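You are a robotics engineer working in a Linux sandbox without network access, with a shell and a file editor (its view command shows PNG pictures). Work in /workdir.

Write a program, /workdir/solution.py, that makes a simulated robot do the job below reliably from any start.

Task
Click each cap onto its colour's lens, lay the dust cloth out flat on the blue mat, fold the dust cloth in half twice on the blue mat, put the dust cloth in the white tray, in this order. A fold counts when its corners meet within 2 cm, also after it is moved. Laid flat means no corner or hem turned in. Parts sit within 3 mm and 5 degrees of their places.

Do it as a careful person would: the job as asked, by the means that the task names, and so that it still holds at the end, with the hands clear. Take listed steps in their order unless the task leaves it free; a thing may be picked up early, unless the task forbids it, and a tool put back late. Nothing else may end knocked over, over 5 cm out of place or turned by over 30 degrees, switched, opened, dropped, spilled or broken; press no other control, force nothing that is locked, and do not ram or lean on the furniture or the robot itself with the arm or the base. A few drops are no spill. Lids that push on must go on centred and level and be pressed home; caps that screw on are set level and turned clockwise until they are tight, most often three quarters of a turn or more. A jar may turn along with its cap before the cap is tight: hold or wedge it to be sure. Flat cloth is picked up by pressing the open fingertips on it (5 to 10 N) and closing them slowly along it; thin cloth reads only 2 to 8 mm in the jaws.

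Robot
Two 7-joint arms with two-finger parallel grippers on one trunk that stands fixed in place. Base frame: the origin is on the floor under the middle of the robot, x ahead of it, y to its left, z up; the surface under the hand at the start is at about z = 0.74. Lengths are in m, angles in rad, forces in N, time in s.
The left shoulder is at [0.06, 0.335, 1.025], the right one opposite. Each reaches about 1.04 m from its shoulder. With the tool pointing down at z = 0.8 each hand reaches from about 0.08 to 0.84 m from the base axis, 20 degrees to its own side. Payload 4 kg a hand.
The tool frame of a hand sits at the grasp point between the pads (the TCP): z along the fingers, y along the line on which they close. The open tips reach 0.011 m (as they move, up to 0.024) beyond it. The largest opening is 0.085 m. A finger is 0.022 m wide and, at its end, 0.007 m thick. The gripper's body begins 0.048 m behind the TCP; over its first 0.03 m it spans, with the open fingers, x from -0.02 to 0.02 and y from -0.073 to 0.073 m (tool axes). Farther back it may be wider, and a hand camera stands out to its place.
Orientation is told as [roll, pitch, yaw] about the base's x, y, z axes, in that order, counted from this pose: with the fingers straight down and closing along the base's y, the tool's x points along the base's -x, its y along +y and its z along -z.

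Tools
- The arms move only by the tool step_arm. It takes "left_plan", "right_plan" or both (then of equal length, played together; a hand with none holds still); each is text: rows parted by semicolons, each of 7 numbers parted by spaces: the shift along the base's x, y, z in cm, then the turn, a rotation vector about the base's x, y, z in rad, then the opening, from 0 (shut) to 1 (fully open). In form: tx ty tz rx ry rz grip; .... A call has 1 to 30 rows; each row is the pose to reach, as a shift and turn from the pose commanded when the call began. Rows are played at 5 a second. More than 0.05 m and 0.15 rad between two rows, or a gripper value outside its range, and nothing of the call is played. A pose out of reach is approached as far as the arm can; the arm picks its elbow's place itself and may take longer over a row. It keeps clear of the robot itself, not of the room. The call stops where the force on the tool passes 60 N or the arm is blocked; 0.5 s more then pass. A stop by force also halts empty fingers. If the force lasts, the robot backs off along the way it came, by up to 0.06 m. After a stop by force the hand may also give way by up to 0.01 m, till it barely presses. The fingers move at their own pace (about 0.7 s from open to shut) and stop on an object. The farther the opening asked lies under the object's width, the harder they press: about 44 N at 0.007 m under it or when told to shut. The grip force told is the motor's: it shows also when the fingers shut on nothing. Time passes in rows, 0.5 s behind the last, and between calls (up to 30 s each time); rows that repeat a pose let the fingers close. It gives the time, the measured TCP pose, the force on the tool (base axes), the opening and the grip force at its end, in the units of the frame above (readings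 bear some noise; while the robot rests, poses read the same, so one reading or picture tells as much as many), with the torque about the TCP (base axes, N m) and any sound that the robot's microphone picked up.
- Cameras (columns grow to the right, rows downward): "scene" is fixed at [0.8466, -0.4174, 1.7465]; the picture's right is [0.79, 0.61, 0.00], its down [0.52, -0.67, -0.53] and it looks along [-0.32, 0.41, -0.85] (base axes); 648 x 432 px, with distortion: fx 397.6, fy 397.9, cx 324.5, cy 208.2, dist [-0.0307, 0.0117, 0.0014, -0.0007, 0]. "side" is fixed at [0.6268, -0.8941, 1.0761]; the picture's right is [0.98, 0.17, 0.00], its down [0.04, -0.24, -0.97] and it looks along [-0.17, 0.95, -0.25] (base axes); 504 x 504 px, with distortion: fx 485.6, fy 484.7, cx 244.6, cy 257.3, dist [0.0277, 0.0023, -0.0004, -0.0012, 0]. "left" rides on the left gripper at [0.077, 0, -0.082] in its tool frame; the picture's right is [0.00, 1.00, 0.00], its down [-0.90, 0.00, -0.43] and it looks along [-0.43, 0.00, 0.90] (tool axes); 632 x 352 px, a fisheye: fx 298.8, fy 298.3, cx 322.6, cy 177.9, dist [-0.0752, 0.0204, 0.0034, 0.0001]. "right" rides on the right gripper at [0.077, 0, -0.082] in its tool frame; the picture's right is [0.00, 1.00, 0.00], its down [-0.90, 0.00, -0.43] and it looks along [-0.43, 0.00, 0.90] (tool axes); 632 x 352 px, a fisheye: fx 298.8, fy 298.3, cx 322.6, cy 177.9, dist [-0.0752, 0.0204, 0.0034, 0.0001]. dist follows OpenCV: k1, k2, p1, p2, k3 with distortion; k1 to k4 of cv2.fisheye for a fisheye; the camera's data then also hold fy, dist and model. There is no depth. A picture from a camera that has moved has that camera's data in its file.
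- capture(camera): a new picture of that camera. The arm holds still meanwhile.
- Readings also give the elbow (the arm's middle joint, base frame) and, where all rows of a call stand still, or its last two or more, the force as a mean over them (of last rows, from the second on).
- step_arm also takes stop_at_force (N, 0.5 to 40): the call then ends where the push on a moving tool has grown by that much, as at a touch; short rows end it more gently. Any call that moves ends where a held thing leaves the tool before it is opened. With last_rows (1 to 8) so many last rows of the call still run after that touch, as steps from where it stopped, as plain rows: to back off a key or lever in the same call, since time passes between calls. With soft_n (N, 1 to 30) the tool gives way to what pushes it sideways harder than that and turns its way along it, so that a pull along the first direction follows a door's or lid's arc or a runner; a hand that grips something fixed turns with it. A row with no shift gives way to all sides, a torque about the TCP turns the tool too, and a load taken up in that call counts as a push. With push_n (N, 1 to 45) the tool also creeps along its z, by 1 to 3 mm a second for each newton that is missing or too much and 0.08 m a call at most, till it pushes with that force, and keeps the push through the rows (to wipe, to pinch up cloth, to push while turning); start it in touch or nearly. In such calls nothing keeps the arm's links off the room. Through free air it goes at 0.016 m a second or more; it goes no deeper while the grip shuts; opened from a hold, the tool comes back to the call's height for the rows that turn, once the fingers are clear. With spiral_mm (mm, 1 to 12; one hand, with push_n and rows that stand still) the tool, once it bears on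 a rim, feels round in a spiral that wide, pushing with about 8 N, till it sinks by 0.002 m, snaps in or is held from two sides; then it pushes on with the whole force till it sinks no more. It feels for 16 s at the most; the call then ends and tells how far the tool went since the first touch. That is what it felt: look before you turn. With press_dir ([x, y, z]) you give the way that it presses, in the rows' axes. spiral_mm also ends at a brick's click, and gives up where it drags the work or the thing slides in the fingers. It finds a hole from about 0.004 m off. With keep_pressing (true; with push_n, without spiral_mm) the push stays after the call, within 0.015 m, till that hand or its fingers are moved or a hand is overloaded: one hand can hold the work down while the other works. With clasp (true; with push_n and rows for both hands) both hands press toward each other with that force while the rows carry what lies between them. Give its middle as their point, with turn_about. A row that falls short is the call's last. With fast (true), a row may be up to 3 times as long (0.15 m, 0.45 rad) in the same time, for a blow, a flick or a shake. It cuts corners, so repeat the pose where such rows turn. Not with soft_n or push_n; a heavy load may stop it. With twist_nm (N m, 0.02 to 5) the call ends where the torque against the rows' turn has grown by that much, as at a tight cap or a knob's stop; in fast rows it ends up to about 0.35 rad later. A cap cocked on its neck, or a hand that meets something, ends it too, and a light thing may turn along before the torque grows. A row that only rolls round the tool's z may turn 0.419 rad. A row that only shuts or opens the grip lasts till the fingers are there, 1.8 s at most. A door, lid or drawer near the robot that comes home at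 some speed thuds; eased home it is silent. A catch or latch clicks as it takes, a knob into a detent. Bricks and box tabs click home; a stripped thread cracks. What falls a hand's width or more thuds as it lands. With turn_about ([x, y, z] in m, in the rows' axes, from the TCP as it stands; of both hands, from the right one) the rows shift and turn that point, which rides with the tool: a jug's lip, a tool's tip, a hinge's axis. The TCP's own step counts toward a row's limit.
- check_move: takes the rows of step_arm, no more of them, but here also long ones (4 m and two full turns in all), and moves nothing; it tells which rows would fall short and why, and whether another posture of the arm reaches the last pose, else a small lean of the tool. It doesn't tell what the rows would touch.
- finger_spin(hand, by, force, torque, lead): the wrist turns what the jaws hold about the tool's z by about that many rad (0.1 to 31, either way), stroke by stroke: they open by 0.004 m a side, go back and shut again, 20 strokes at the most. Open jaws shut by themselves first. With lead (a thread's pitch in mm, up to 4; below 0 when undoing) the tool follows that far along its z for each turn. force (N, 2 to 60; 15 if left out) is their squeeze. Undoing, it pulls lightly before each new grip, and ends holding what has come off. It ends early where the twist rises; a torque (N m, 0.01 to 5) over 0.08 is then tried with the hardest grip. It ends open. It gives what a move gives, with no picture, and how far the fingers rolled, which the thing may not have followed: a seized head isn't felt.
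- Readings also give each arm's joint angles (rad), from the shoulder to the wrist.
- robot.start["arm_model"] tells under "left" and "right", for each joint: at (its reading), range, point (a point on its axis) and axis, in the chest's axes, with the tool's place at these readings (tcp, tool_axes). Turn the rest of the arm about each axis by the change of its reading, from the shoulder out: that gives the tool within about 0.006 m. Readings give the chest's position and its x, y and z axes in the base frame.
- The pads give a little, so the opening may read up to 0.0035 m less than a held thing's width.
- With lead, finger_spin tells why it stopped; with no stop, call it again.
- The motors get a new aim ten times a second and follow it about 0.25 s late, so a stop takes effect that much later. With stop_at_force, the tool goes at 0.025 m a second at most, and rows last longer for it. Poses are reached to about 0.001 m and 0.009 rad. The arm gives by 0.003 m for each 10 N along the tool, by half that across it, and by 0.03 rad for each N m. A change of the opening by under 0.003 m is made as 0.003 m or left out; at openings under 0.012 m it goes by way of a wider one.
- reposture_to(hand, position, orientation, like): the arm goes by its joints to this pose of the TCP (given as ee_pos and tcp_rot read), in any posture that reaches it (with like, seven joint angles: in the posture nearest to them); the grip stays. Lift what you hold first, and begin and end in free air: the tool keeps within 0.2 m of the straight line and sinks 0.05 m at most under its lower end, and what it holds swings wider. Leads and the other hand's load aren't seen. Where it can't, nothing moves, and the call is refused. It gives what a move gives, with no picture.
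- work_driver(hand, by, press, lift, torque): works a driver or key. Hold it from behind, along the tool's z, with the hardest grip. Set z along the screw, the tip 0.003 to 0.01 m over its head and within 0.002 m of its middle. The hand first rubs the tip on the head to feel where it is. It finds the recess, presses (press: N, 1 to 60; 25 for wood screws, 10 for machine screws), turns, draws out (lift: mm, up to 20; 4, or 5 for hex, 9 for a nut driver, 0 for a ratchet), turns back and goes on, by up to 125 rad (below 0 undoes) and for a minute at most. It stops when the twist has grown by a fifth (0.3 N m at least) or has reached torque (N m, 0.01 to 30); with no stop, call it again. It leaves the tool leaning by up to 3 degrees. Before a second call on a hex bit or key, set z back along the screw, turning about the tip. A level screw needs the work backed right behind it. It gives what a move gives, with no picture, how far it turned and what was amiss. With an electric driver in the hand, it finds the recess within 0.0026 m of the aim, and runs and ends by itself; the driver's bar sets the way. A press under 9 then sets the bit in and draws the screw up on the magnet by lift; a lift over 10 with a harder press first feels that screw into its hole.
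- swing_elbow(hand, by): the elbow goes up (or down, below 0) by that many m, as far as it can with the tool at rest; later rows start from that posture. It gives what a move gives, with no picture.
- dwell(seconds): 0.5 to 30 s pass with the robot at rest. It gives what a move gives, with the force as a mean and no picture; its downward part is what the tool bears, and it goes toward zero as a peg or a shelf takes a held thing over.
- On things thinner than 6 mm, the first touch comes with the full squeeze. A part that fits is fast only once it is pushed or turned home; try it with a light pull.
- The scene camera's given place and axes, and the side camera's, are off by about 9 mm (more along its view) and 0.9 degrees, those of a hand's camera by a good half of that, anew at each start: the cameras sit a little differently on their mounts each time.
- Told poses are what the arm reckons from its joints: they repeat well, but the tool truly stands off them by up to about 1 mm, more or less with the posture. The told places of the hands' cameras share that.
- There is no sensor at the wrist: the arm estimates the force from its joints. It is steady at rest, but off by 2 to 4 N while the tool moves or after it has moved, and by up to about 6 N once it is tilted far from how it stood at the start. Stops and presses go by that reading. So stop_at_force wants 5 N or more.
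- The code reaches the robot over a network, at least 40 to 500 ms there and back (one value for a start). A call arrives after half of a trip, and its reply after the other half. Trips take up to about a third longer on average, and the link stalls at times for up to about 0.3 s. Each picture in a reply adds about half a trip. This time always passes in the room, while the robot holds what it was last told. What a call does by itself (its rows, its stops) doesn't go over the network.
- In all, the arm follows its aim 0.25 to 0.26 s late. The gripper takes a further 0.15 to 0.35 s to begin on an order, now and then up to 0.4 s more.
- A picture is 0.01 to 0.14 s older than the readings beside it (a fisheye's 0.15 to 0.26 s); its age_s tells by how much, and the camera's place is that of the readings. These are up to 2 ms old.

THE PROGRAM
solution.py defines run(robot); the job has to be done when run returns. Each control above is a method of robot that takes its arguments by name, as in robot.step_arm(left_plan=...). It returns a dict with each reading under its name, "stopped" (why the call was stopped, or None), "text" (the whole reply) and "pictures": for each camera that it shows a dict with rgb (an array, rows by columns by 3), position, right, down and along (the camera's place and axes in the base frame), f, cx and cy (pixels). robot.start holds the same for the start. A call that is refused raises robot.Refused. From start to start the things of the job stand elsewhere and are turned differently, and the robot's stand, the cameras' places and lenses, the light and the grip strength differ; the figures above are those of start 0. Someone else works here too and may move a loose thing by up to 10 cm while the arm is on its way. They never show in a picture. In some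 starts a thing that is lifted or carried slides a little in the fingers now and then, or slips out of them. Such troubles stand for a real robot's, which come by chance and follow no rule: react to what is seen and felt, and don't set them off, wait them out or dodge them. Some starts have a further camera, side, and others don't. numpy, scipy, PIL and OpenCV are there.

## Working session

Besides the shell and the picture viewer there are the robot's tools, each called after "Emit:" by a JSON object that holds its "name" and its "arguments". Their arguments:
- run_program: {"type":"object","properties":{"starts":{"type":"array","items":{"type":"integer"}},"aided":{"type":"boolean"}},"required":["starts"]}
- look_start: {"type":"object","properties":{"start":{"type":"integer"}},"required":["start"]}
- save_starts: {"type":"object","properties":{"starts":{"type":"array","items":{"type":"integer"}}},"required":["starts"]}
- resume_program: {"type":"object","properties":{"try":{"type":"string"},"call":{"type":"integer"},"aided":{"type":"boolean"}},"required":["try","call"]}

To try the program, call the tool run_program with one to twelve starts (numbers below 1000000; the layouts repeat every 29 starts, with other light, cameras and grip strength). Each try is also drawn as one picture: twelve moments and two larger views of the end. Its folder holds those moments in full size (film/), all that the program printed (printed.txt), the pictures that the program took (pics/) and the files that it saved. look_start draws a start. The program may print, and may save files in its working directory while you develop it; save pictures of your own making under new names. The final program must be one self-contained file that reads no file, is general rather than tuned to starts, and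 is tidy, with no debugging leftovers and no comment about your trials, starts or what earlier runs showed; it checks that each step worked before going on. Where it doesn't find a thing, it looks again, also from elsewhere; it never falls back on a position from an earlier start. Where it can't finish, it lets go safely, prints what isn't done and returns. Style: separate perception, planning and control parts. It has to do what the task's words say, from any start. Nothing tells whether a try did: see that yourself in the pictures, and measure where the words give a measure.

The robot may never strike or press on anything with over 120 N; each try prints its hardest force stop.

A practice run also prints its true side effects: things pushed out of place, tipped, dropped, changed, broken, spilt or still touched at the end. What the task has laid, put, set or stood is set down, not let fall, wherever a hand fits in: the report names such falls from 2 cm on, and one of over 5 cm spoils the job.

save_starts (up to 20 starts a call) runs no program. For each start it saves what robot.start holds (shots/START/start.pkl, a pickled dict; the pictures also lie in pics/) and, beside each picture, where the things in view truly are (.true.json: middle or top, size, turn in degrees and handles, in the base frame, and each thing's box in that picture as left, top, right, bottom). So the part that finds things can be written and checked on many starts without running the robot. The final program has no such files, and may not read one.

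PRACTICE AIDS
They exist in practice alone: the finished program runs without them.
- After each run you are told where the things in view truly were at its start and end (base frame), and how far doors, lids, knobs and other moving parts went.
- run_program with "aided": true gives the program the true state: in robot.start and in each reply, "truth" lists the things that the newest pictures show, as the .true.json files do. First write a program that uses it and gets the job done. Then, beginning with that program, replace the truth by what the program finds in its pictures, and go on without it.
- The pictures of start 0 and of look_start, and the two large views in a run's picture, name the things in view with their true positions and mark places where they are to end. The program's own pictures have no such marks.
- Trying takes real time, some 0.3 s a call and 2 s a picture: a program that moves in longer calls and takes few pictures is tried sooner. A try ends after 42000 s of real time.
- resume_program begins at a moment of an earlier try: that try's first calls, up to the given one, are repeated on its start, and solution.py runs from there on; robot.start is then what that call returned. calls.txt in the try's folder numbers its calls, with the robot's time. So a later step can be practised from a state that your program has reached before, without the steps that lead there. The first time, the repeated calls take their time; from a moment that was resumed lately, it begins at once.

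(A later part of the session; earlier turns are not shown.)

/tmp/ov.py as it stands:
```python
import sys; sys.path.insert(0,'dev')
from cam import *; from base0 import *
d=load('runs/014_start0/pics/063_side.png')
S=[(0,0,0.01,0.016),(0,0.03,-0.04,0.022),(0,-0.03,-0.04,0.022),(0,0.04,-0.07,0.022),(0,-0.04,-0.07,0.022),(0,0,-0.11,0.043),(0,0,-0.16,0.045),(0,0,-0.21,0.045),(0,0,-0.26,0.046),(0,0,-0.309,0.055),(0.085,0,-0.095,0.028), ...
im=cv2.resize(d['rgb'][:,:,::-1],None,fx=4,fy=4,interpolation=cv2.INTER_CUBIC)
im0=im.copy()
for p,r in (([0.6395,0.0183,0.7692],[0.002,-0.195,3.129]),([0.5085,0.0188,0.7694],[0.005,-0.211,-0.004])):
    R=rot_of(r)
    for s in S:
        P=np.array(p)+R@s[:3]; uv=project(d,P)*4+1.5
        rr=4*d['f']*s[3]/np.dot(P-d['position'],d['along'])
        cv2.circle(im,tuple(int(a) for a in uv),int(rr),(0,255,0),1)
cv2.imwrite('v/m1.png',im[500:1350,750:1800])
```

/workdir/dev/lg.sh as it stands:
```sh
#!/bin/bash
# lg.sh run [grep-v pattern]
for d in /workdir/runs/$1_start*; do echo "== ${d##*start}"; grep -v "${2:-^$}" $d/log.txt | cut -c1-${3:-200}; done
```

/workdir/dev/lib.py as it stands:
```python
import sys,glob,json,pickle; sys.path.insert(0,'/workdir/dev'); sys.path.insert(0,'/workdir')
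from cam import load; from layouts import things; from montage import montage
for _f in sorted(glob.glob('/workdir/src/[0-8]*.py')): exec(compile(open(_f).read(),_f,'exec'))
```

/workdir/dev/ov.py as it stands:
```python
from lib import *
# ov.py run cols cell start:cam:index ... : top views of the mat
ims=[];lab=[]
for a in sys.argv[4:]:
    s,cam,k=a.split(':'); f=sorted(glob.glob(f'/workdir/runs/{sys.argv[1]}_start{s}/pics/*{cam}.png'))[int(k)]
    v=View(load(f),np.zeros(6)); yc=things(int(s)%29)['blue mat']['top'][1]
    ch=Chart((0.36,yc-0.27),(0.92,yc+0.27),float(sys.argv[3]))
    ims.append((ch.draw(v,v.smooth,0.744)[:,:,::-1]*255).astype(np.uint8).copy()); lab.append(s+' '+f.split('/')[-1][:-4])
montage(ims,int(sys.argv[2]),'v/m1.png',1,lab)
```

```bash
cd /workdir && dev/lg.sh 050 "again" 190
```

```text
== 0
 CLOTH overview t26 [472 -53 743] [631 -12.0 743] [796 290 761] [654 249 743] open 0.39 top 0.775
flat? False (- - - -) area 0.370
spread (1.2000 4.8500 4.8600) ([630 -13.4] [471 -56])
 pinch 0.000 (2.97 0.00) ((r c0 w2.3 [-12.0 0.3 0.1]))
 pinch 0.000 (2.88 -0.30) ((l c1 w2.3 [-19.5 9.6 7.2]))
 laid ((l c1 w2.3 [-22 5.3 8.5]) (r c0 w2.3 [-10.0 0.6 0.7]))
 CLOTH overview t72 [859 -105 743] [838 160 743] [482 221 743] [462 -78 744] open 1.00 top 0.748
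flat? False (0.16 0.28 - 0.15) area 1.005
 stroke (([811 161] [742 168]) ([790 -71] [720 -65])) (([1.5 -1.1 6.0] [745 168 744]) ([-0.2 -0.2 4.9] [723 -64 745]))
 CLOTH overview t87 [788 -104 743] [792 163 743] [450 234 743] [424 -64 741] open 0.96 top 0.759
 stroke (([796 169] [849 195]) ([779 -88] [852 -71])) (([-2.1 -1.9 5.9] [850 193 745]) ([-1.0 -0.8 5.9] [853 -70 745]))
 CLOTH overview t106 [864 -85 743] [844 188 743] [490 248 743] [467 -49 744] open 1.00 top 0.746
flat? False (0.18 0.18 - 0.20) area 1.010
 stroke (([817 188] [748 195]) ([796 -46] [727 -39])) (([1.7 -1.9 7.6] [750 195 744]) ([1.6 -1.0 4.9] [729 -39 744]))
 CLOTH overview t122 [805 -76 743] [775 193 743] [482 260 743] [450 -36 744] open 0.88 top 0.776
 stroke (([771 206] [878 225]) ([793 -60] [881 -41])) (([-2.8 -1.4 7.3] [879 224 744]) ([-0.9 -1.2 6.1] [882 -41 745]))
 CLOTH overview t139 [893 -59 743] [881 212 743] [526 278 743] [499 -19.0 744] open 1.00 top 0.747
flat? False (0.24 0.17 - 0.22) area 1.007
spread (3.6200 7.9100) ([525 279] [499 -19.9])
 pinch 0.000 (3.11 0.00) ((r c3 w1.6 [15.1 21 10.5]))
 pinch 0.000 (3.24 0.00) ((r c3 w2.3 [-14.6 0.1 -0.7]))
 match 0.221
TROUBLE it has been moved
 CLOTH end t174 [888 -63 743] [860 208 743] [500 247 743] [499 -12.0 776] open 0.99 top 0.792
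== 1
 CLOTH overview t30 [548 -199 743] [708 -161 743] [881 137 761] [736 100 743] open 0.39 top 0.774
flat? False (- - - -) area 0.373
spread (1.2800 4.5700 4.9500) ([704 -161] [545 -196])
 pinch 0.000 (2.90 0.00) ((r c0 w1.5 [2.6 19.0 13.2]))
 pinch 0.000 (3.10 0.00) ((r c0 w2.9 [-17.9 2.3 5.8]))
 pinch 0.021 (2.77 -0.30) ((l c1 w2.1 [-21 17.9 15.1]))
 laid ((l c1 w2.1 [-8.2 -6.8 6.5]) (r c0 w2.9 [-14.7 2.2 6.7]))
 CLOTH overview t101 [879 -179 743] [840 108 743] [495 139 743] [485 -160 743] open 0.97 top 0.771
flat? False (0.18 0.01 0.34 0.18 [368 288] -0.0230) area 0.973
 stroke (([817 97] [747 100]) ([806 -139] [736 -135])) (([3.4 2.1 5.8] [749 99 744]) ([1.6 0.9 5.8] [739 -135 744]))
 CLOTH overview t118 [809 -180 743] [820 116 743] [490 139 743] [484 -160 743] open 0.85 top 0.772
 stroke (([805 103] [882 114]) ([796 -159] [884 -152])) (([-3.9 0.4 5.3] [884 114 744]) ([-1.4 0.5 6.9] [885 -151 745]))
 CLOTH overview t136 [898 -171 743] [898 128 743] [500 135 743] [501 -162 743] open 1.00 top 0.748
flat? True (0.22 0.17 0.22 0.20 [396 294] -0.0050) area 1.018
 pinch 0.000 (1.56 0.00 -1.58 0.00) ((l c2 w2.5 [-13.0 177 18.1]) (r c3 w2.5 [-25 -172 18.5]))
 off left -0.0016 (0.1784 -0.1751) ([-16.6 -179 18.5] [-13.0 177 18.5])
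 off right 0.0010 (0.1744 -0.1763) ([-25 -172 18.4] [-24 177 19.1])
 CLOTH hung t156 [406 -211 702] [296 64 705] {'21': 9, '30': 26} open 0.11 top 0.899
 CLOTH half t168 [499 -180 746] [401 101 722] {'21': 5, '30': 8} open 0.52 top 0.769
half [530 -1.9 406 198 301] goal [542 3.6 349 199 298] [498 -179] edge 0.4303
 scoop overhang 0.0376 (r c1 w2.9 [-12.9 0.9 -19.0])
 CLOTH scooped t186 [499 -180 746] [395 100 752] {'21': 4, '30': 7} open 0.52 top 0.769
 CLOTH flipped t192 [499 -175 746] [519 -166 770] {'10': 33, '20': 32, '21': 1, '30': 7, '31': 31, '32': 31} open 0.23 top 0.771
(0.0025 0.0029)
 CLOTH overview t203 [504 -172 746] [581 -162 745] {'10': 78, '20': 71, '21': 8, '30': 8, '31': 78, '32': 71} open 0.28 top 0.772
folded [587 -60 633 216 150] area 1.109 out 0.0248
tray [640 331 92 265 215] 1.0000 None
 pinch 0.000 (3.77 0.00) ((l c2 w2.5 [-66 127 21]))
 CLOTH carried t224 [520 263 748] [578 230 749] {'10': 67, '20': 66, '21': 3, '30': 6, '31': 65, '32': 65} open 0.22 top 0.824
 CLOTH stowed t232 [521 271 748] [583 247 749] {'10': 66, '20': 66, '21': 3, '30': 6, '31': 66, '32': 65} open 0.27 top 0.771
in tray -0.0091 [638 329 65 199 149]
== 12
 CLOTH overview t26 [620 -258 743] [764 -175 743] [842 159 762] [714 82 743] open 0.39 top 0.774
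flat? False (- - - -) area 0.375
spread (1.3500 4.3600 6.2800) ([762 -179] [619 -258])
 pinch 0.000 (3.19 0.00) ((r c0 w0.0 [-13.4 27 19.3]))
 pinch 0.004 (3.25 0.00) ((r c0 w2.4 [-12.5 -0.4 0.2]))
 pinch 0.002 (3.07 -0.52) ((l c1 w0.0 [-20.0 31 16.0]))
 pinch 0.000 (3.01 -0.47) ((l c1 w2.4 [-0.7 9.9 9.6]))
 laid ((l c1 w2.4 [-1.0 9.8 10.4]) (r c0 w2.4 [-10.6 0.3 0.5]))
 CLOTH overview t102 [860 -151 743] [877 141 743] [480 171 743] [463 -126 743] open 1.00 top 0.751
flat? True (0.18 0.19 0.26 0.15 [393 293] -0.0140) area 1.008
 pinch 0.000 (1.50 0.00 -1.64 0.00) ((l c2 w2.9 [-16.2 178 21]) (r c3 w2.9 [-23 -172 20]))
 off left -0.0021 (0.1765 -0.1724) ([-19.4 -179 21] [-16.5 178 21])
 off right -0.0013 (0.1759 -0.1734) ([-23 -172 21] [-18.3 178 19.1])
 CLOTH hung t123 [421 -164 704] [324 116 702] {'21': 7, '30': 29} open 0.09 top 0.899
 CLOTH half t135 [534 -139 744] [406 128 734] {'21': 4, '30': 4} open 0.52 top 0.770
half [551 37 502 198 301] goal [545 44 349 199 298] [537 -143] edge 0.4332
 scoop overhang 0.0267 (r c1 w2.4 [-13.8 0.6 -9.1])
 CLOTH scooped t153 [534 -139 744] [406 126 750] {'21': 4, '30': 4} open 0.52 top 0.769
 CLOTH flipped t159 [537 -136 745] [552 -133 761] {'10': 22, '20': 21, '21': 1, '30': 4, '31': 21, '32': 21} open 0.23 top 0.776
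(0.0029 0.0024)
 CLOTH overview t171 [533 -132 743] [550 -135 747] {'10': 18, '20': 13, '21': 6, '30': 5, '31': 18, '32': 14} open 0.24 top 0.778
folded [598 -35 450 198 142] area 0.946 out 0.0078
  STEP t=179.7  (right hand out of reach, approached as far as the arm can: row 4 (row 4: joint 5, 7 at its end (1 is at the shoulder); short by 0.005 m and 0.14 rad) right joints [0.019, 0.
TROUBLE an arm could not go on
 CLOTH end t180 [533 -132 743] [550 -135 747] {'10': 18, '20': 13, '21': 6, '30': 5, '31': 18, '32': 14} open 0.24 top 0.778
== 14
 CLOTH overview t26 [536 -346 743] [671 -251 743] [716 92 761] [597 1.0 743] open 0.39 top 0.775
flat? False (- - - -) area 0.371
spread (1.1000 3.4100 4.5700 6.5800) ([670 -252] [535 -348])
 pinch 0.000 (3.36 0.00) ((r c0 w2.3 [-11.4 1.2 0.9]))
 pinch 0.000 (3.10 -0.47) ((l c1 w2.9 [-16.2 5.9 8.6]))
 laid ((l c1 w2.3 [-12.2 6.1 10.2]) (r c0 w2.3 [-10.1 0.9 0.6]))
 CLOTH overview t70 [851 -227 743] [874 46 743] [486 108 743] [455 -190 743] open 1.00 top 0.755
flat? False (0.11 0.21 - 0.22) area 0.997
 stroke (([809 42] [740 49]) ([784 -191] [715 -183])) (([3.0 -0.3 5.6] [741 49 744]) ([1.2 -2.4 6.7] [719 -182 744]))
 CLOTH overview t83 [789 -221 743] [816 71 743] [470 117 743] [434 -179 743] open 0.91 top 0.775
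 stroke (([800 55] [866 81]) ([779 -203] [870 -185])) (([-1.6 -1.8 5.2] [866 80 745]) ([-2.7 0.7 5.9] [871 -184 744]))
 CLOTH overview t97 [882 -201 743] [880 98 744] [481 96 743] [486 -202 743] open 1.00 top 0.747
flat? True (0.19 0.19 0.35 0.09 [397 292] -0.0197) area 1.013
 pinch 0.000 (1.57 0.00 -1.57 0.00) ((l c2 w2.3 [-16.7 178 22]) (r c3 w2.3 [-21 -172 21]))
 off left -0.0009 (0.1795 -0.1777) ([-16.7 178 21] [-19.5 -179 19.6])
 off right 0.0000 (0.1738 -0.1738) ([-17.0 174 22] [-21 -172 21])
 CLOTH hung t116 [422 -252 703] [325 30 701] {'21': 8, '30': 29} open 0.08 top 0.898
 CLOTH half t127 [499 -220 744] [405 64 731] {'21': 6, '30': 3} open 0.51 top 0.769
half [534 -46 384 197 299] goal [544 -47 349 199 298] [498 -222] edge 0.4330
 scoop overhang 0.0328 (r c1 w2.3 [-15.3 -0.2 -11.0])
 CLOTH scooped t143 [499 -220 744] [404 62 751] {'21': 3, '30': 3} open 0.51 top 0.769
 CLOTH flipped t149 [496 -211 745] [520 -214 764] {'10': 31, '20': 29, '21': 4, '30': 4, '31': 30, '32': 28} open 0.23 top 0.771
(0.0023 0.0029)
 CLOTH overview t160 [497 -211 744] [528 -220 746] {'10': 32, '20': 22, '21': 11, '30': 3, '31': 33, '32': 22} open 0.24 top 0.779
folded [571 -118 399 201 141] area 0.977 out 0.0084
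tray [653 272 72 265 216] 1.0000 None
 pinch 0.000 (3.54 0.00) ((l c2 w3.9 [-84 112 21]))
 CLOTH carried t180 [542 221 745] [564 184 749] {'10': 43, '20': 61, '21': 21, '30': 3, '31': 43, '32': 61} open 0.22 top 0.840
 CLOTH stowed t187 [542 226 745] [568 196 750] {'10': 40, '20': 58, '21': 23, '30': 3, '31': 40, '32': 59} open 0.30 top 0.775
in tray -0.0129 [650 258 74 202 160]
== 20
 CLOTH overview t30 [486 -178 743] [635 -114 743] [755 211 760] [618 148 743] open 0.39 top 0.776
flat? False (- - - -) area 0.367
spread (1.2600 2.3500 4.5900 5.5900) ([634 -114] [484 -178])
 pinch 0.000 (3.03 0.00) ((r c0 w0.0 [-11.1 29 22]))
 pinch 0.000 (3.14 0.00) ((r c0 w2.0 [-11.1 -0.2 1.0]))
 pinch 0.000 (3.02 -0.30) ((l c1 w2.5 [-10.9 7.8 15.5]))
 laid ((l c1 w2.5 [-9.6 11.7 11.2]) (r c0 w1.7 [-11.0 0.7 1.9]))
 CLOTH overview t96 [863 -159 744] [888 133 744] [493 167 743] [482 -133 743] open 0.98 top 0.755
flat? False (0.00 0.41 0.19 0.13 [384 283] -0.0144) area 0.974
  STEP t=100.1  (GAP 0.013) l [0.813, 0.1093, 0.8165] F[1.8, -0.1, -0.2] w0.0000 | r [0.7918, -0.1173, 0.8162] F[0.8, 0.4, 1.9] w0.0000
  STEP t=101.4  (GAP 0.012) l [0.8149, 0.1097, 0.7714] F[2.1, 0.6, 0.3] w0.0000 | r [0.7936, -0.1164, 0.7719] F[0.3, 0.2, 1.7] w0.0000
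  STEP t=105.3  (GAP 0.013) l [0.7464, 0.1165, 0.767] F[3.7, -1.8, 6.0] w0.0000 | r [0.7238, -0.111, 0.7666] F[1.7, 0.2, 5.4] w0.0000
 stroke (([821 110] [751 116]) ([800 -117] [730 -111])) (([3.7 -1.8 6.0] [754 117 744]) ([1.7 0.2 5.4] [731 -111 744]))
  STEP t=106.5  (GAP 0.014) l [0.7435, 0.1166, 0.7915] F[1.4, 0.1, -1.9] w0.0000 | r [0.7228, -0.111, 0.7926] F[0.2, 0.8, 1.9] w0.0000
  STEP t=107.8  (GAP 0.013) l [0.7436, 0.1167, 0.861] F[1.6, 0.5, -1.6] w0.0000 | r [0.7219, -0.1112, 0.8629] F[0.3, -0.3, 0.3] w0.0000
 CLOTH overview t111 [808 -148 743] [819 150 744] [469 174 743] [456 -124 743] open 0.90 top 0.771
 stroke (([807 131] [867 148]) ([798 -126] [870 -118])) (([-1.9 -1.8 6.8] [868 146 744]) ([-0.4 0.9 6.7] [871 -119 745]))
 CLOTH overview t127 [889 -134 743] [879 165 745] [480 156 743] [492 -142 743] open 1.00 top 0.748
flat? True (0.19 0.21 0.23 0.18 [396 293] -0.0131) area 1.011
 pinch 0.000 (1.59 0.00 -1.56 0.00) ((l c2 w2.5 [-13.7 178 18.9]) (r c3 w2.5 [-23 -171 21]))
 off left -0.0011 (0.1773 -0.1751) ([-13.7 178 19.1] [-17.9 -177 17.8])
 off right -0.0013 (0.1760 -0.1734) ([-20 177 21] [-23 -171 21])
 CLOTH hung t146 [423 -165 701] [323 116 701] {'21': 8, '30': 30} open 0.10 top 0.898
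 CLOTH half t158 [497 -129 746] [411 156 730] {'21': 9, '30': 5} open 0.51 top 0.770
half [537 47 366 198 300] goal [545 44 349 199 298] [498 -129] edge 0.4340
 scoop overhang 0.0293 (r c1 w2.5 [-13.2 0.3 -9.0])
 CLOTH scooped t175 [497 -129 746] [408 155 750] {'21': 4, '30': 5} open 0.51 top 0.770
 CLOTH flipped t181 [500 -127 747] [518 -118 763] {'10': 26, '20': 25, '21': 5, '30': 5, '31': 23, '32': 22} open 0.24 top 0.771
(0.0025 0.0025)
 CLOTH overview t192 [501 -127 746] [544 -120 751] {'10': 44, '20': 33, '21': 11, '30': 5, '31': 42, '32': 32} open 0.26 top 0.775
folded [574 -26 404 204 141] area 1.012 out 0.0082
tray [613 446 22 265 215] 1.0000 None
 pinch 0.000 (3.55 0.00) ((l c1 w2.0 [-53 129 14.8]))
 CLOTH carried t216 [510 364 747] [563 353 756] {'10': 55, '20': 37, '21': 19, '30': 6, '31': 49, '32': 31} open 0.18 top 0.830
 CLOTH stowed t223 [509 374 747] [562 362 756] {'10': 55, '20': 37, '21': 19, '30': 7, '31': 49, '32': 30} open 0.26 top 0.780
in tray -0.0188 [611 443 27 196 141]
== 3
 CLOTH overview t26 [510 -122 743] [657 -49 743] [758 280 761] [627 211 743] open 0.38 top 0.775
flat? False (- - - -) area 0.369
spread (1.3200 4.4800 5.8800) ([657 -49] [510 -120])
 pinch 0.000 (3.18 0.00) ((r c0 w1.6 [-14.8 0.6 6.7]))
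 pinch 0.000 (2.90 0.00) ((r c0 w1.9 [7.7 8.6 17.7]))
 pinch 0.000 (3.09 -0.30) ((l c1 w0.0 [-5.6 27 22]))
 pinch 0.000 (3.39 -0.30) ((l c1 w1.9 [-4.5 9.7 16.4]))
 laid ((l c1 w1.9 [0.9 14.5 11.9]) (r c0 w1.6 [9.1 -16.3 3.9]))
 CLOTH overview t97 [838 -137 743] [881 130 743] [484 150 743] [492 -149 744] open 0.96 top 0.761
flat? False (0.28 0.47 0.26 0.00 [372 280] -0.0194) area 0.960
  STEP t=100.5  (GAP 0.012) l [0.8045, 0.1193, 0.818] F[1.3, -1.7, 0.4] w0.0000 | r [0.8018, -0.1106, 0.8174] F[0.4, -0.8, -0.4] w0.0000
  STEP t=101.6  (GAP 0.012) l [0.8055, 0.1181, 0.7705] F[0.4, -1.3, -0.2] w0.0000 | r [0.801, -0.111, 0.7719] F[0.1, -0.8, -0.7] w0.0000
  STEP t=105.2  (GAP 0.012) l [0.7376, 0.1203, 0.7672] F[4.4, -0.7, 6.2] w0.0000 | r [0.7354, -0.11, 0.7676] F[2.6, -1.7, 5.6] w0.0000
 stroke (([813 119] [743 120]) ([809 -111] [739 -110])) (([4.4 -0.7 6.2] [745 120 744]) ([2.6 -1.7 5.6] [743 -110 745]))
  STEP t=106.2  (GAP 0.013) l [0.7353, 0.1211, 0.7909] F[1.4, -1.2, -0.7] w0.0000 | r [0.7318, -0.1106, 0.7913] F[-1.0, 0.2, 0.2] w0.0000
  STEP t=107.3  (GAP 0.014) l [0.7351, 0.1204, 0.8609] F[1.1, -1.6, 0.0] w0.0000 | r [0.7314, -0.1102, 0.8612] F[-0.8, -0.1, -1.0] w0.0000
 CLOTH overview t111 [811 -152 743] [808 142 743] [480 152 743] [485 -147 744] open 0.85 top 0.775
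 stroke (([798 125] [883 133]) ([802 -133] [884 -133])) (([-1.2 -1.3 6.2] [884 131 745]) ([-0.7 -0.4 4.3] [885 -132 746]))
 CLOTH overview t127 [895 -150 743] [893 148 743] [495 148 743] [500 -149 744] open 1.00 top 0.748
flat? True (0.00 0.15 0.21 0.10 [396 292] -0.0074) area 1.013
 pinch 0.000 (1.57 0.00 -1.58 0.00) ((l c2 w2.7 [-17.5 177 20]) (r c3 w2.7 [-22 -171 18.1]))
 off left -0.0010 (0.1772 -0.1751) ([-17.1 -177 18.5] [-17.5 177 21])
 off right -0.0020 (0.1770 -0.1731) ([-22 -172 18.8] [-21 175 19.1])
 CLOTH hung t146 [414 -165 705] [329 120 702] {'21': 8, '30': 23} open 0.09 top 0.899
 CLOTH half t157 [502 -135 746] [404 144 721] {'21': 4, '30': 5} open 0.52 top 0.769
half [535 42 408 198 301] goal [544 44 349 199 298] [503 -135] edge 0.4326
 scoop overhang 0.0352 (r c1 w2.7 [-10.8 1.0 -18.9])
 CLOTH scooped t174 [502 -135 746] [398 142 751] {'21': 3, '30': 5} open 0.52 top 0.769
 CLOTH flipped t180 [503 -132 745] [520 -124 769] {'10': 30, '20': 30, '21': 3, '30': 5, '31': 29, '32': 28} open 0.23 top 0.771
(0.0027 0.0027)
 CLOTH overview t189 [502 -133 744] [523 -134 749] {'10': 22, '20': 13, '21': 13, '30': 4, '31': 22, '32': 11} open 0.24 top 0.773
folded [572 -33 365 198 141] area 0.941 out 0.0070
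  STEP t=197.6  (right hand out of reach, approached as far as the arm can: row 4 (row 4: joint 5, 7 at its end (1 is at the shoulder); short by 0.006 m and 0.105 rad) right joints [0.042, 0
TROUBLE an arm could not go on
 CLOTH end t198 [502 -133 744] [523 -134 749] {'10': 22, '20': 13, '21': 13, '30': 4, '31': 22, '32': 11} open 0.24 top 0.773
== 7
 CLOTH overview t23 [561 -318 743] [692 -219 743] [725 125 762] [610 31 743] open 0.39 top 0.775
flat? False (- - - -) area 0.366
spread (1.1800 3.5800 4.4500 6.6100) ([692 -221] [561 -320])
 pinch 0.000 (3.32 0.00) ((r c0 w2.4 [-13.7 -0.5 0.2]))
 pinch 0.000 (2.97 -0.40) ((l c1 w1.9 [-9.6 11.4 7.5]))
 laid ((l c1 w1.9 [-6.4 10.5 8.9]) (r c0 w2.4 [-11.5 0.2 0.0]))
 CLOTH overview t64 [850 -235 743] [859 39 743] [474 89 743] [455 -208 743] open 1.00 top 0.757
flat? False (0.19 0.03 0.25 0.15 [385 293] -0.0091) area 0.994
 stroke (([800 35] [730 40]) ([781 -200] [712 -195])) (([3.3 1.0 4.9] [732 41 744]) ([3.3 -1.2 5.4] [713 -195 744]))
 CLOTH overview t77 [786 -231 743] [803 60 755] [454 98 743] [428 -198 741] open 0.91 top 0.760
 stroke (([794 46] [853 67]) ([774 -213] [856 -199])) (([-1.7 -1.4 4.2] [854 66 745]) ([-1.9 -0.1 7.0] [857 -199 744]))
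 CLOTH overview t90 [870 -215 743] [865 82 750] [466 79 743] [472 -217 743] open 1.00 top 0.750
flat? True (0.17 0.10 0.18 0.10 [394 292] -0.0192) area 1.012
 pinch 0.000 (1.59 0.00 -1.57 0.00) ((l c2 w2.4 [-17.9 177 21]) (r c3 w2.4 [-23 -171 20]))
 off left -0.0016 (0.1774 -0.1742) ([-18.1 178 21] [-15.3 -178 13.8])
 off right -0.0020 (0.1765 -0.1725) ([-20 177 18.5] [-23 -172 20])
 CLOTH hung t106 [419 -258 703] [328 24 700] {'21': 21, '30': 25} open 0.09 top 0.898
 CLOTH half t116 [501 -227 744] [405 52 722] {'21': 10, '30': 5} open 0.51 top 0.769
half [536 -52 395 197 300] goal [545 -48 349 199 298] [502 -229] edge 0.4338
 scoop overhang 0.0332 (r c1 w2.7 [-12.9 1.3 -19.8])
 CLOTH scooped t131 [501 -227 744] [397 50 752] {'21': 1, '30': 5} open 0.51 top 0.769
 CLOTH flipped t139 [503 -225 744] [518 -217 769] {'10': 30, '20': 30, '21': 2, '30': 6, '31': 28, '32': 26} open 0.24 top 0.770
(0.0024 0.0032)
 CLOTH overview t148 [504 -225 744] [558 -219 752] {'10': 55, '20': 46, '21': 9, '30': 5, '31': 54, '32': 46} open 0.27 top 0.772
folded [583 -125 428 210 142] area 1.042 out 0.0081
tray [674 292 52 265 215] 1.0000 None
 pinch 0.000 (3.57 0.00) ((l c2 w1.9 [-67 130 20]))
 CLOTH carried t168 [561 223 745] [598 205 753] {'10': 42, '20': 42, '21': 7, '30': 4, '31': 40, '32': 40} open 0.19 top 0.827
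 CLOTH stowed t173 [563 223 745] [601 209 753] {'10': 41, '20': 42, '21': 7, '30': 4, '31': 39, '32': 40} open 0.26 top 0.777
in tray -0.0187 [667 289 26 200 149]
== 9
 CLOTH overview t24 [515 -236 743] [662 -167 743] [770 160 762] [636 94 743] open 0.39 top 0.774
flat? False (- - - -) area 0.371
spread (1.3200 2.4600 4.4900 5.6400) ([661 -168] [511 -236])
 pinch 0.000 (3.02 0.00) ((r c0 w1.2 [-4.3 26 21]))
 pinch 0.000 (3.17 0.00) ((r c0 w2.4 [-14.3 0.4 0.4]))
 pinch 0.000 (3.02 -0.30) ((l c1 w2.0 [-13.2 28 9.5]))
 laid ((l c1 w2.0 [-3.1 30 1.3]) (r c0 w2.4 [-11.7 -0.1 0.7]))
 CLOTH overview t81 [864 -178 743] [879 115 743] [496 157 743] [468 -140 743] open 1.00 top 0.754
flat? True (0.16 0.28 0.32 0.17 [394 291] -0.0193) area 1.003
 pinch 0.000 (1.46 0.00 -1.66 0.00) ((l c2 w2.4 [-26 161 20]) (r c3 w2.4 [-10.1 -175 19.8]))
 off left 0.0078 (0.1631 -0.1788) ([-21 -175 20] [-26 161 20])
 off right -0.0012 (0.1768 -0.1743) ([-9.9 -175 19.6] [-25 177 21])
 CLOTH hung t99 [400 -222 705] [307 57 700] {'21': 31, '30': 26} open 0.13 top 0.897
 CLOTH half t109 [504 -182 745] [404 97 724] {'21': 28, '30': 22} open 0.52 top 0.765
half [539 5.5 367 197 305] goal [545 1.5 349 199 298] [502 -172] edge 0.4339
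 scoop overhang 0.0274 (r c2 w2.4 [-18.6 0.6 -7.6])
 CLOTH scooped t125 [504 -182 746] [400 95 753] {'21': 27, '30': 22} open 0.52 top 0.765
 CLOTH flipped t130 [506 -176 746] [503 -149 772] {'10': 38, '20': 22, '21': 27, '30': 22, '31': 26, '32': 25} open 0.26 top 0.772
(0.0027 0.0024)
 CLOTH overview t141 [508 -177 746] [495 -157 751] {'10': 24, '20': 6, '21': 28, '30': 21, '31': 8, '32': 23} open 0.28 top 0.772
folded [576 -74 329 200 164] area 1.121 out 0.0087
tray [582 329 -21 266 216] 0.9583 None
 pinch 0.000 (3.47 0.00) ((l c3 w0.0 [-97 111 20]))
 CLOTH carried t158 [507 -181 745] [494 -160 751] {'10': 25, '20': 6, '21': 29, '30': 21, '31': 9, '32': 23} open 0.28 top 0.770
 CLOTH stowed t164 [507 -181 745] [494 -160 751] {'10': 25, '20': 6, '21': 29, '30': 21, '31': 9, '32': 23} open 0.28 top 0.770
in tray 0.4091 [580 -84 321 201 156]
```

```bash
cd /workdir && for s in 1 7 20 14 3 12; do echo $s $(ls runs/050_start$s/pics | grep right.png | tail -2); done; python3 dev/ov.py 050 3 0.0013 1:right:-1 7:right:-1 20:right:-1 14:right:-1 3:right:-2 12:right:-2; grep -n "step_arm\|capture" runs/050_start1/calls.txt | tail -32 | cut -c1-110
```

```text
1 111_right.png 126_right.png
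7 095_right.png 110_right.png
20 111_right.png 126_right.png
14 095_right.png 110_right.png
3 139_right.png 144_right.png
12 118_right.png 124_right.png
78:78 148.8 s step_arm
80:80 150.6 s capture
81:81 151.2 s capture
82:82 156.5 s step_arm
83:83 160.1 s step_arm
84:84 161.5 s step_arm
85:85 162.8 s step_arm
86:86 166.1 s step_arm
88:88 167.9 s capture
89:89 170.8 s step_arm
90:90 179.7 s step_arm
91:91 182.0 s step_arm
92:92 185.7 s step_arm
93:93 191.6 s step_arm
94:94 193.2 s step_arm
95:95 194.9 s step_arm
96:96 196.4 s step_arm
97:97 201.4 s step_arm
99:99 203.1 s capture
100:100 203.7 s capture
101:101 206.3 s step_arm
103:103 208.2 s capture
104:104 212.5 s step_arm
105:105 213.7 s step_arm
107:107 215.5 s capture
108:108 218.1 s step_arm
109:109 219.4 s step_arm
110:110 224.4 s step_arm
111:111 226.8 s step_arm
112:112 228.3 s step_arm
113:113 230.4 s step_arm
115:115 232.1 s capture
```

View /workdir/v/m1.png

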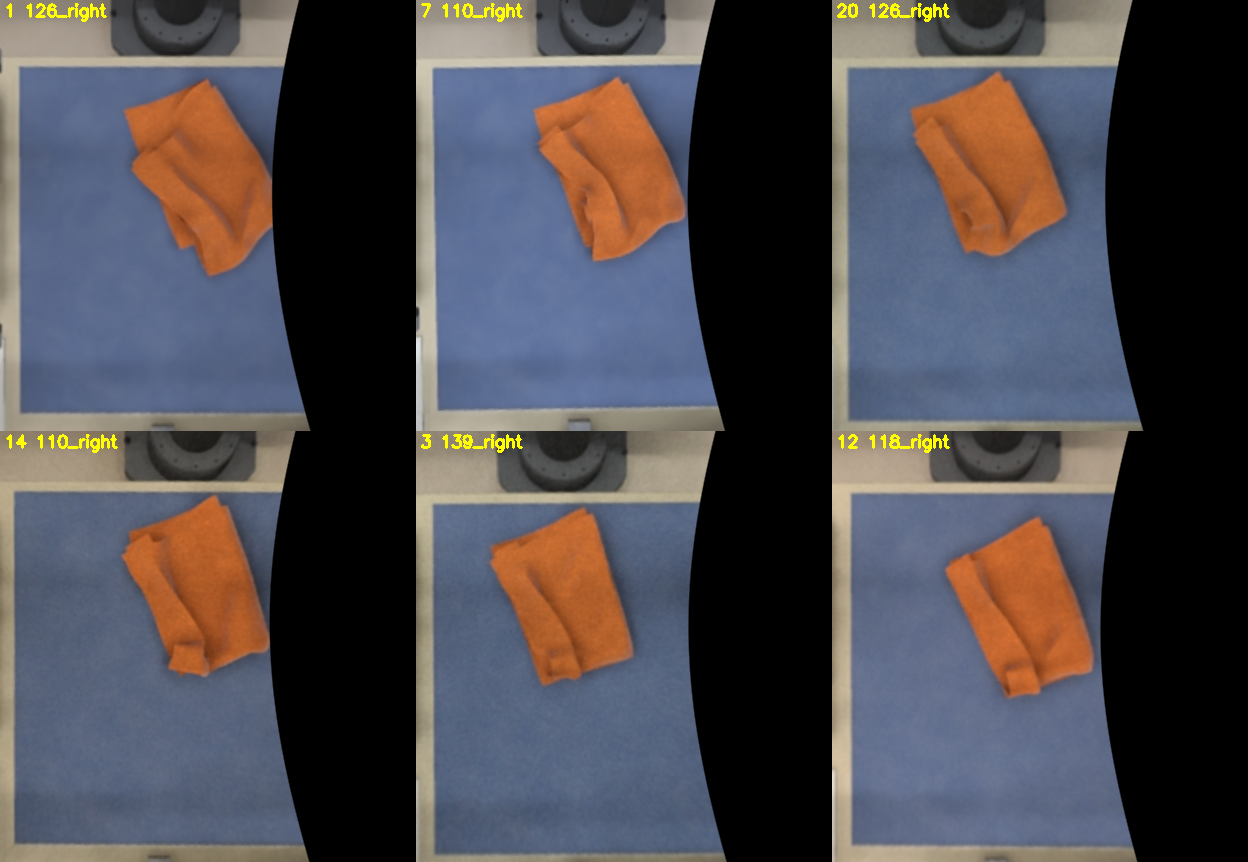

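```bash
cd /workdir && for r in 030 031 032 033 034 035 036 037 038 039; do echo "== $r"; grep -o "{'10'.*" runs/${r}_start0/printed.txt | tail -7 | tr -d "' " | tr '\n' ' '; echo; done; head -c 700 exp/g5.py; echo; echo ----; head -c 900 exp/g6.py; echo; echo ----;  head -c 600 exp/g7.py
```

```text
== 030
{10:294,20:492,21:391,30:395,31:490,32:296} {10:294,20:300,21:9,30:22,31:283,32:288} {10:296,20:299,21:4,30:5,31:292,32:295} {10:296,20:299,21:4,30:5,31:292,32:295} 
== 031
{10:296,20:299,21:4,30:5,31:292,32:295} {10:291,20:293,21:8,30:10,31:281,32:283} {10:292,20:296,21:7,30:10,31:282,32:286} {10:200,20:161,21:190,30:103,31:210,32:72} {10:198,20:252,21:143,30:201,31:118,32:50} {10:200,20:252,21:143,30:203,31:118,32:49} 
== 032
{10:296,20:299,21:4,30:5,31:292,32:295} {10:289,20:293,21:5,30:5,31:284,32:288} {10:290,20:294,21:5,30:5,31:286,32:290} {10:112,20:130,21:34,30:10,31:115,32:130} {10:64,20:38,21:32,30:8,31:56,32:30} {10:66,20:39,21:33,30:7,31:58,32:32} 
== 033
{10:296,20:299,21:4,30:5,31:292,32:295} {10:290,20:293,21:4,30:4,31:287,32:290} {10:210,20:210,21:2,30:3,31:207,32:207} {10:203,20:203,21:2,30:5,31:198,32:198} 
== 034
{10:295,20:301,21:9,30:34,31:281,32:286} {10:295,20:298,21:4,30:3,31:293,32:296} {10:296,20:298,21:3,30:3,31:293,32:295} 
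== 035
{10:295,20:297,21:2,30:3,31:292,32:294} {10:205,20:204,21:1,30:4,31:202,32:201} {10:22,20:22,21:2,30:3,31:21,32:21} {10:5,20:7,21:5,30:4,31:6,32:8} 
== 036
{10:294,20:297,21:3,30:3,31:292,32:294} {10:211,20:211,21:3,30:3,31:208,32:208} {10:31,20:29,21:2,30:5,31:27,32:26} {10:7,20:11,21:5,30:3,31:6,32:8} 
== 037
{10:294,20:296,21:2,30:3,31:291,32:294} {10:213,20:211,21:2,30:3,31:210,32:209} {10:40,20:38,21:1,30:3,31:38,32:36} {10:25,20:30,21:6,30:4,31:21,32:25} 
== 038

== 039
{10:209,20:208,21:1,30:3,31:206,32:205} {10:88,20:87,21:2,30:3,31:86,32:85} {10:4,20:13,21:10,30:4,31:4,32:10} {10:5,20:13,21:9,30:3,31:4,32:9} {10:4,20:12,21:9,30:4,31:4,32:8} {10:8,20:10,21:4,30:2,31:6,32:8} {10:8,20:10,21:4,30:2,31:6,32:8} 
def run(robot):
    A=Arms(robot); A.grip={'left':0,'right':1}; QUIET[0]=True
    c=true_corners(A,0)[:,:2]; edge=0.43; th=np.radians(20); u=heading(th); v=heading(th+np.pi/2)
    K2=(c[0]+c[3])/2; K1=K2+0.297*v; T=1.35; T2=0.85
    def hand(t,roll=0): return turn(th*UP)@leaned(tool(np.pi/2-roll),0,t)
    def plan(K1,g=0.6):
        side=K1-0.016*v; tip=side+u*(edge-0.009-side[0])/u[0]
        pre=[tips_at('right',[0.45,tip[1]-0.1],0.17,tool(-np.pi/2),g),lower_tip_at(point(tip-0.01*u,0.86),hand(0.9,np.pi),g),Pose(point(tip-0.03*u,0.86),hand(1.0,np.pi/2),g),lower_tip_at(point(tip-0.03*u,0.82),hand(1.1,0),g),
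             lower_tip_at(point(tip-0.04*u,0.76),hand(T),g),lower_tip_at(point(tip-0.
----
def run(robot):
    A=Arms(robot); A.grip={'left':0,'right':1}; QUIET[0]=True
    c=true_corners(A,0)[:,:2]; edge=0.43; th=np.radians(20); u=heading(th); v=heading(th+np.pi/2)
    K2=(c[0]+c[3])/2; K1=K2+0.297*v; T=1.35; T2=0.45
    def hand(t,roll=0): return turn(th*UP)@leaned(tool(-np.pi/2-roll),0,t)
    S=np.linspace(0,1,25)
    def plan(K1,g=0.6):
        side=K1-0.016*v; tip=side+u*(edge-0.008-side[0])/u[0]
        pre=[tips_at('right',[0.45,tip[1]-0.1],0.17,tool(-np.pi/2),g),lower_tip_at(point(tip-0.02*u,0.84),hand(0.8),g),
             lower_tip_at(point(tip-0.04*u,0.76),hand(T),g),lower_tip_at(point(tip-0.04*u,0.709),hand(T),g),lower_tip_at(point(tip,0.709),hand(T),g)]
        scoop=[lower_tip_at(point(tip-0.002*u,0.735),hand(T),g),lower_tip_at(point(tip-0.003*u,0.748),hand(T),0.4)]+[lower_tip_at(point(tip-0.003*u,0.748),hand(T),k) for k in (0.25,0.1,0,0,0)]
        tip=tip-0.003
----
def run(robot):
    A=Arms(robot); A.grip={'left':0,'right':1}; QUIET[0]=True
    c=true_corners(A,0)[:,:2]; edge=0.43; th=np.radians(20); u=heading(th); v=heading(th+np.pi/2)
    K2=(c[0]+c[3])/2; K1=K2+0.297*v; T=1.35; T2=0.45
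    def hand(t,roll=0): return turn(th*UP)@leaned(tool(-np.pi/2-roll),0,t)
    S=np.linspace(0,1,25); H=lambda s:0.95*(np.hypot(0.1325,0.025)-np.hypot(0.265*(s-0.5),0.025))
    def plan(K1,g=0.6):
        side=K1-0.016*v; tip=side+u*(edge-0.008-side[0])/u[0]
        pre=[tips_at('right',[0.45,tip[1]-0.1],0.17,tool(-np.pi/2),g),lower_tip_at(point(tip-0.02*u,0.84),hand(0
```

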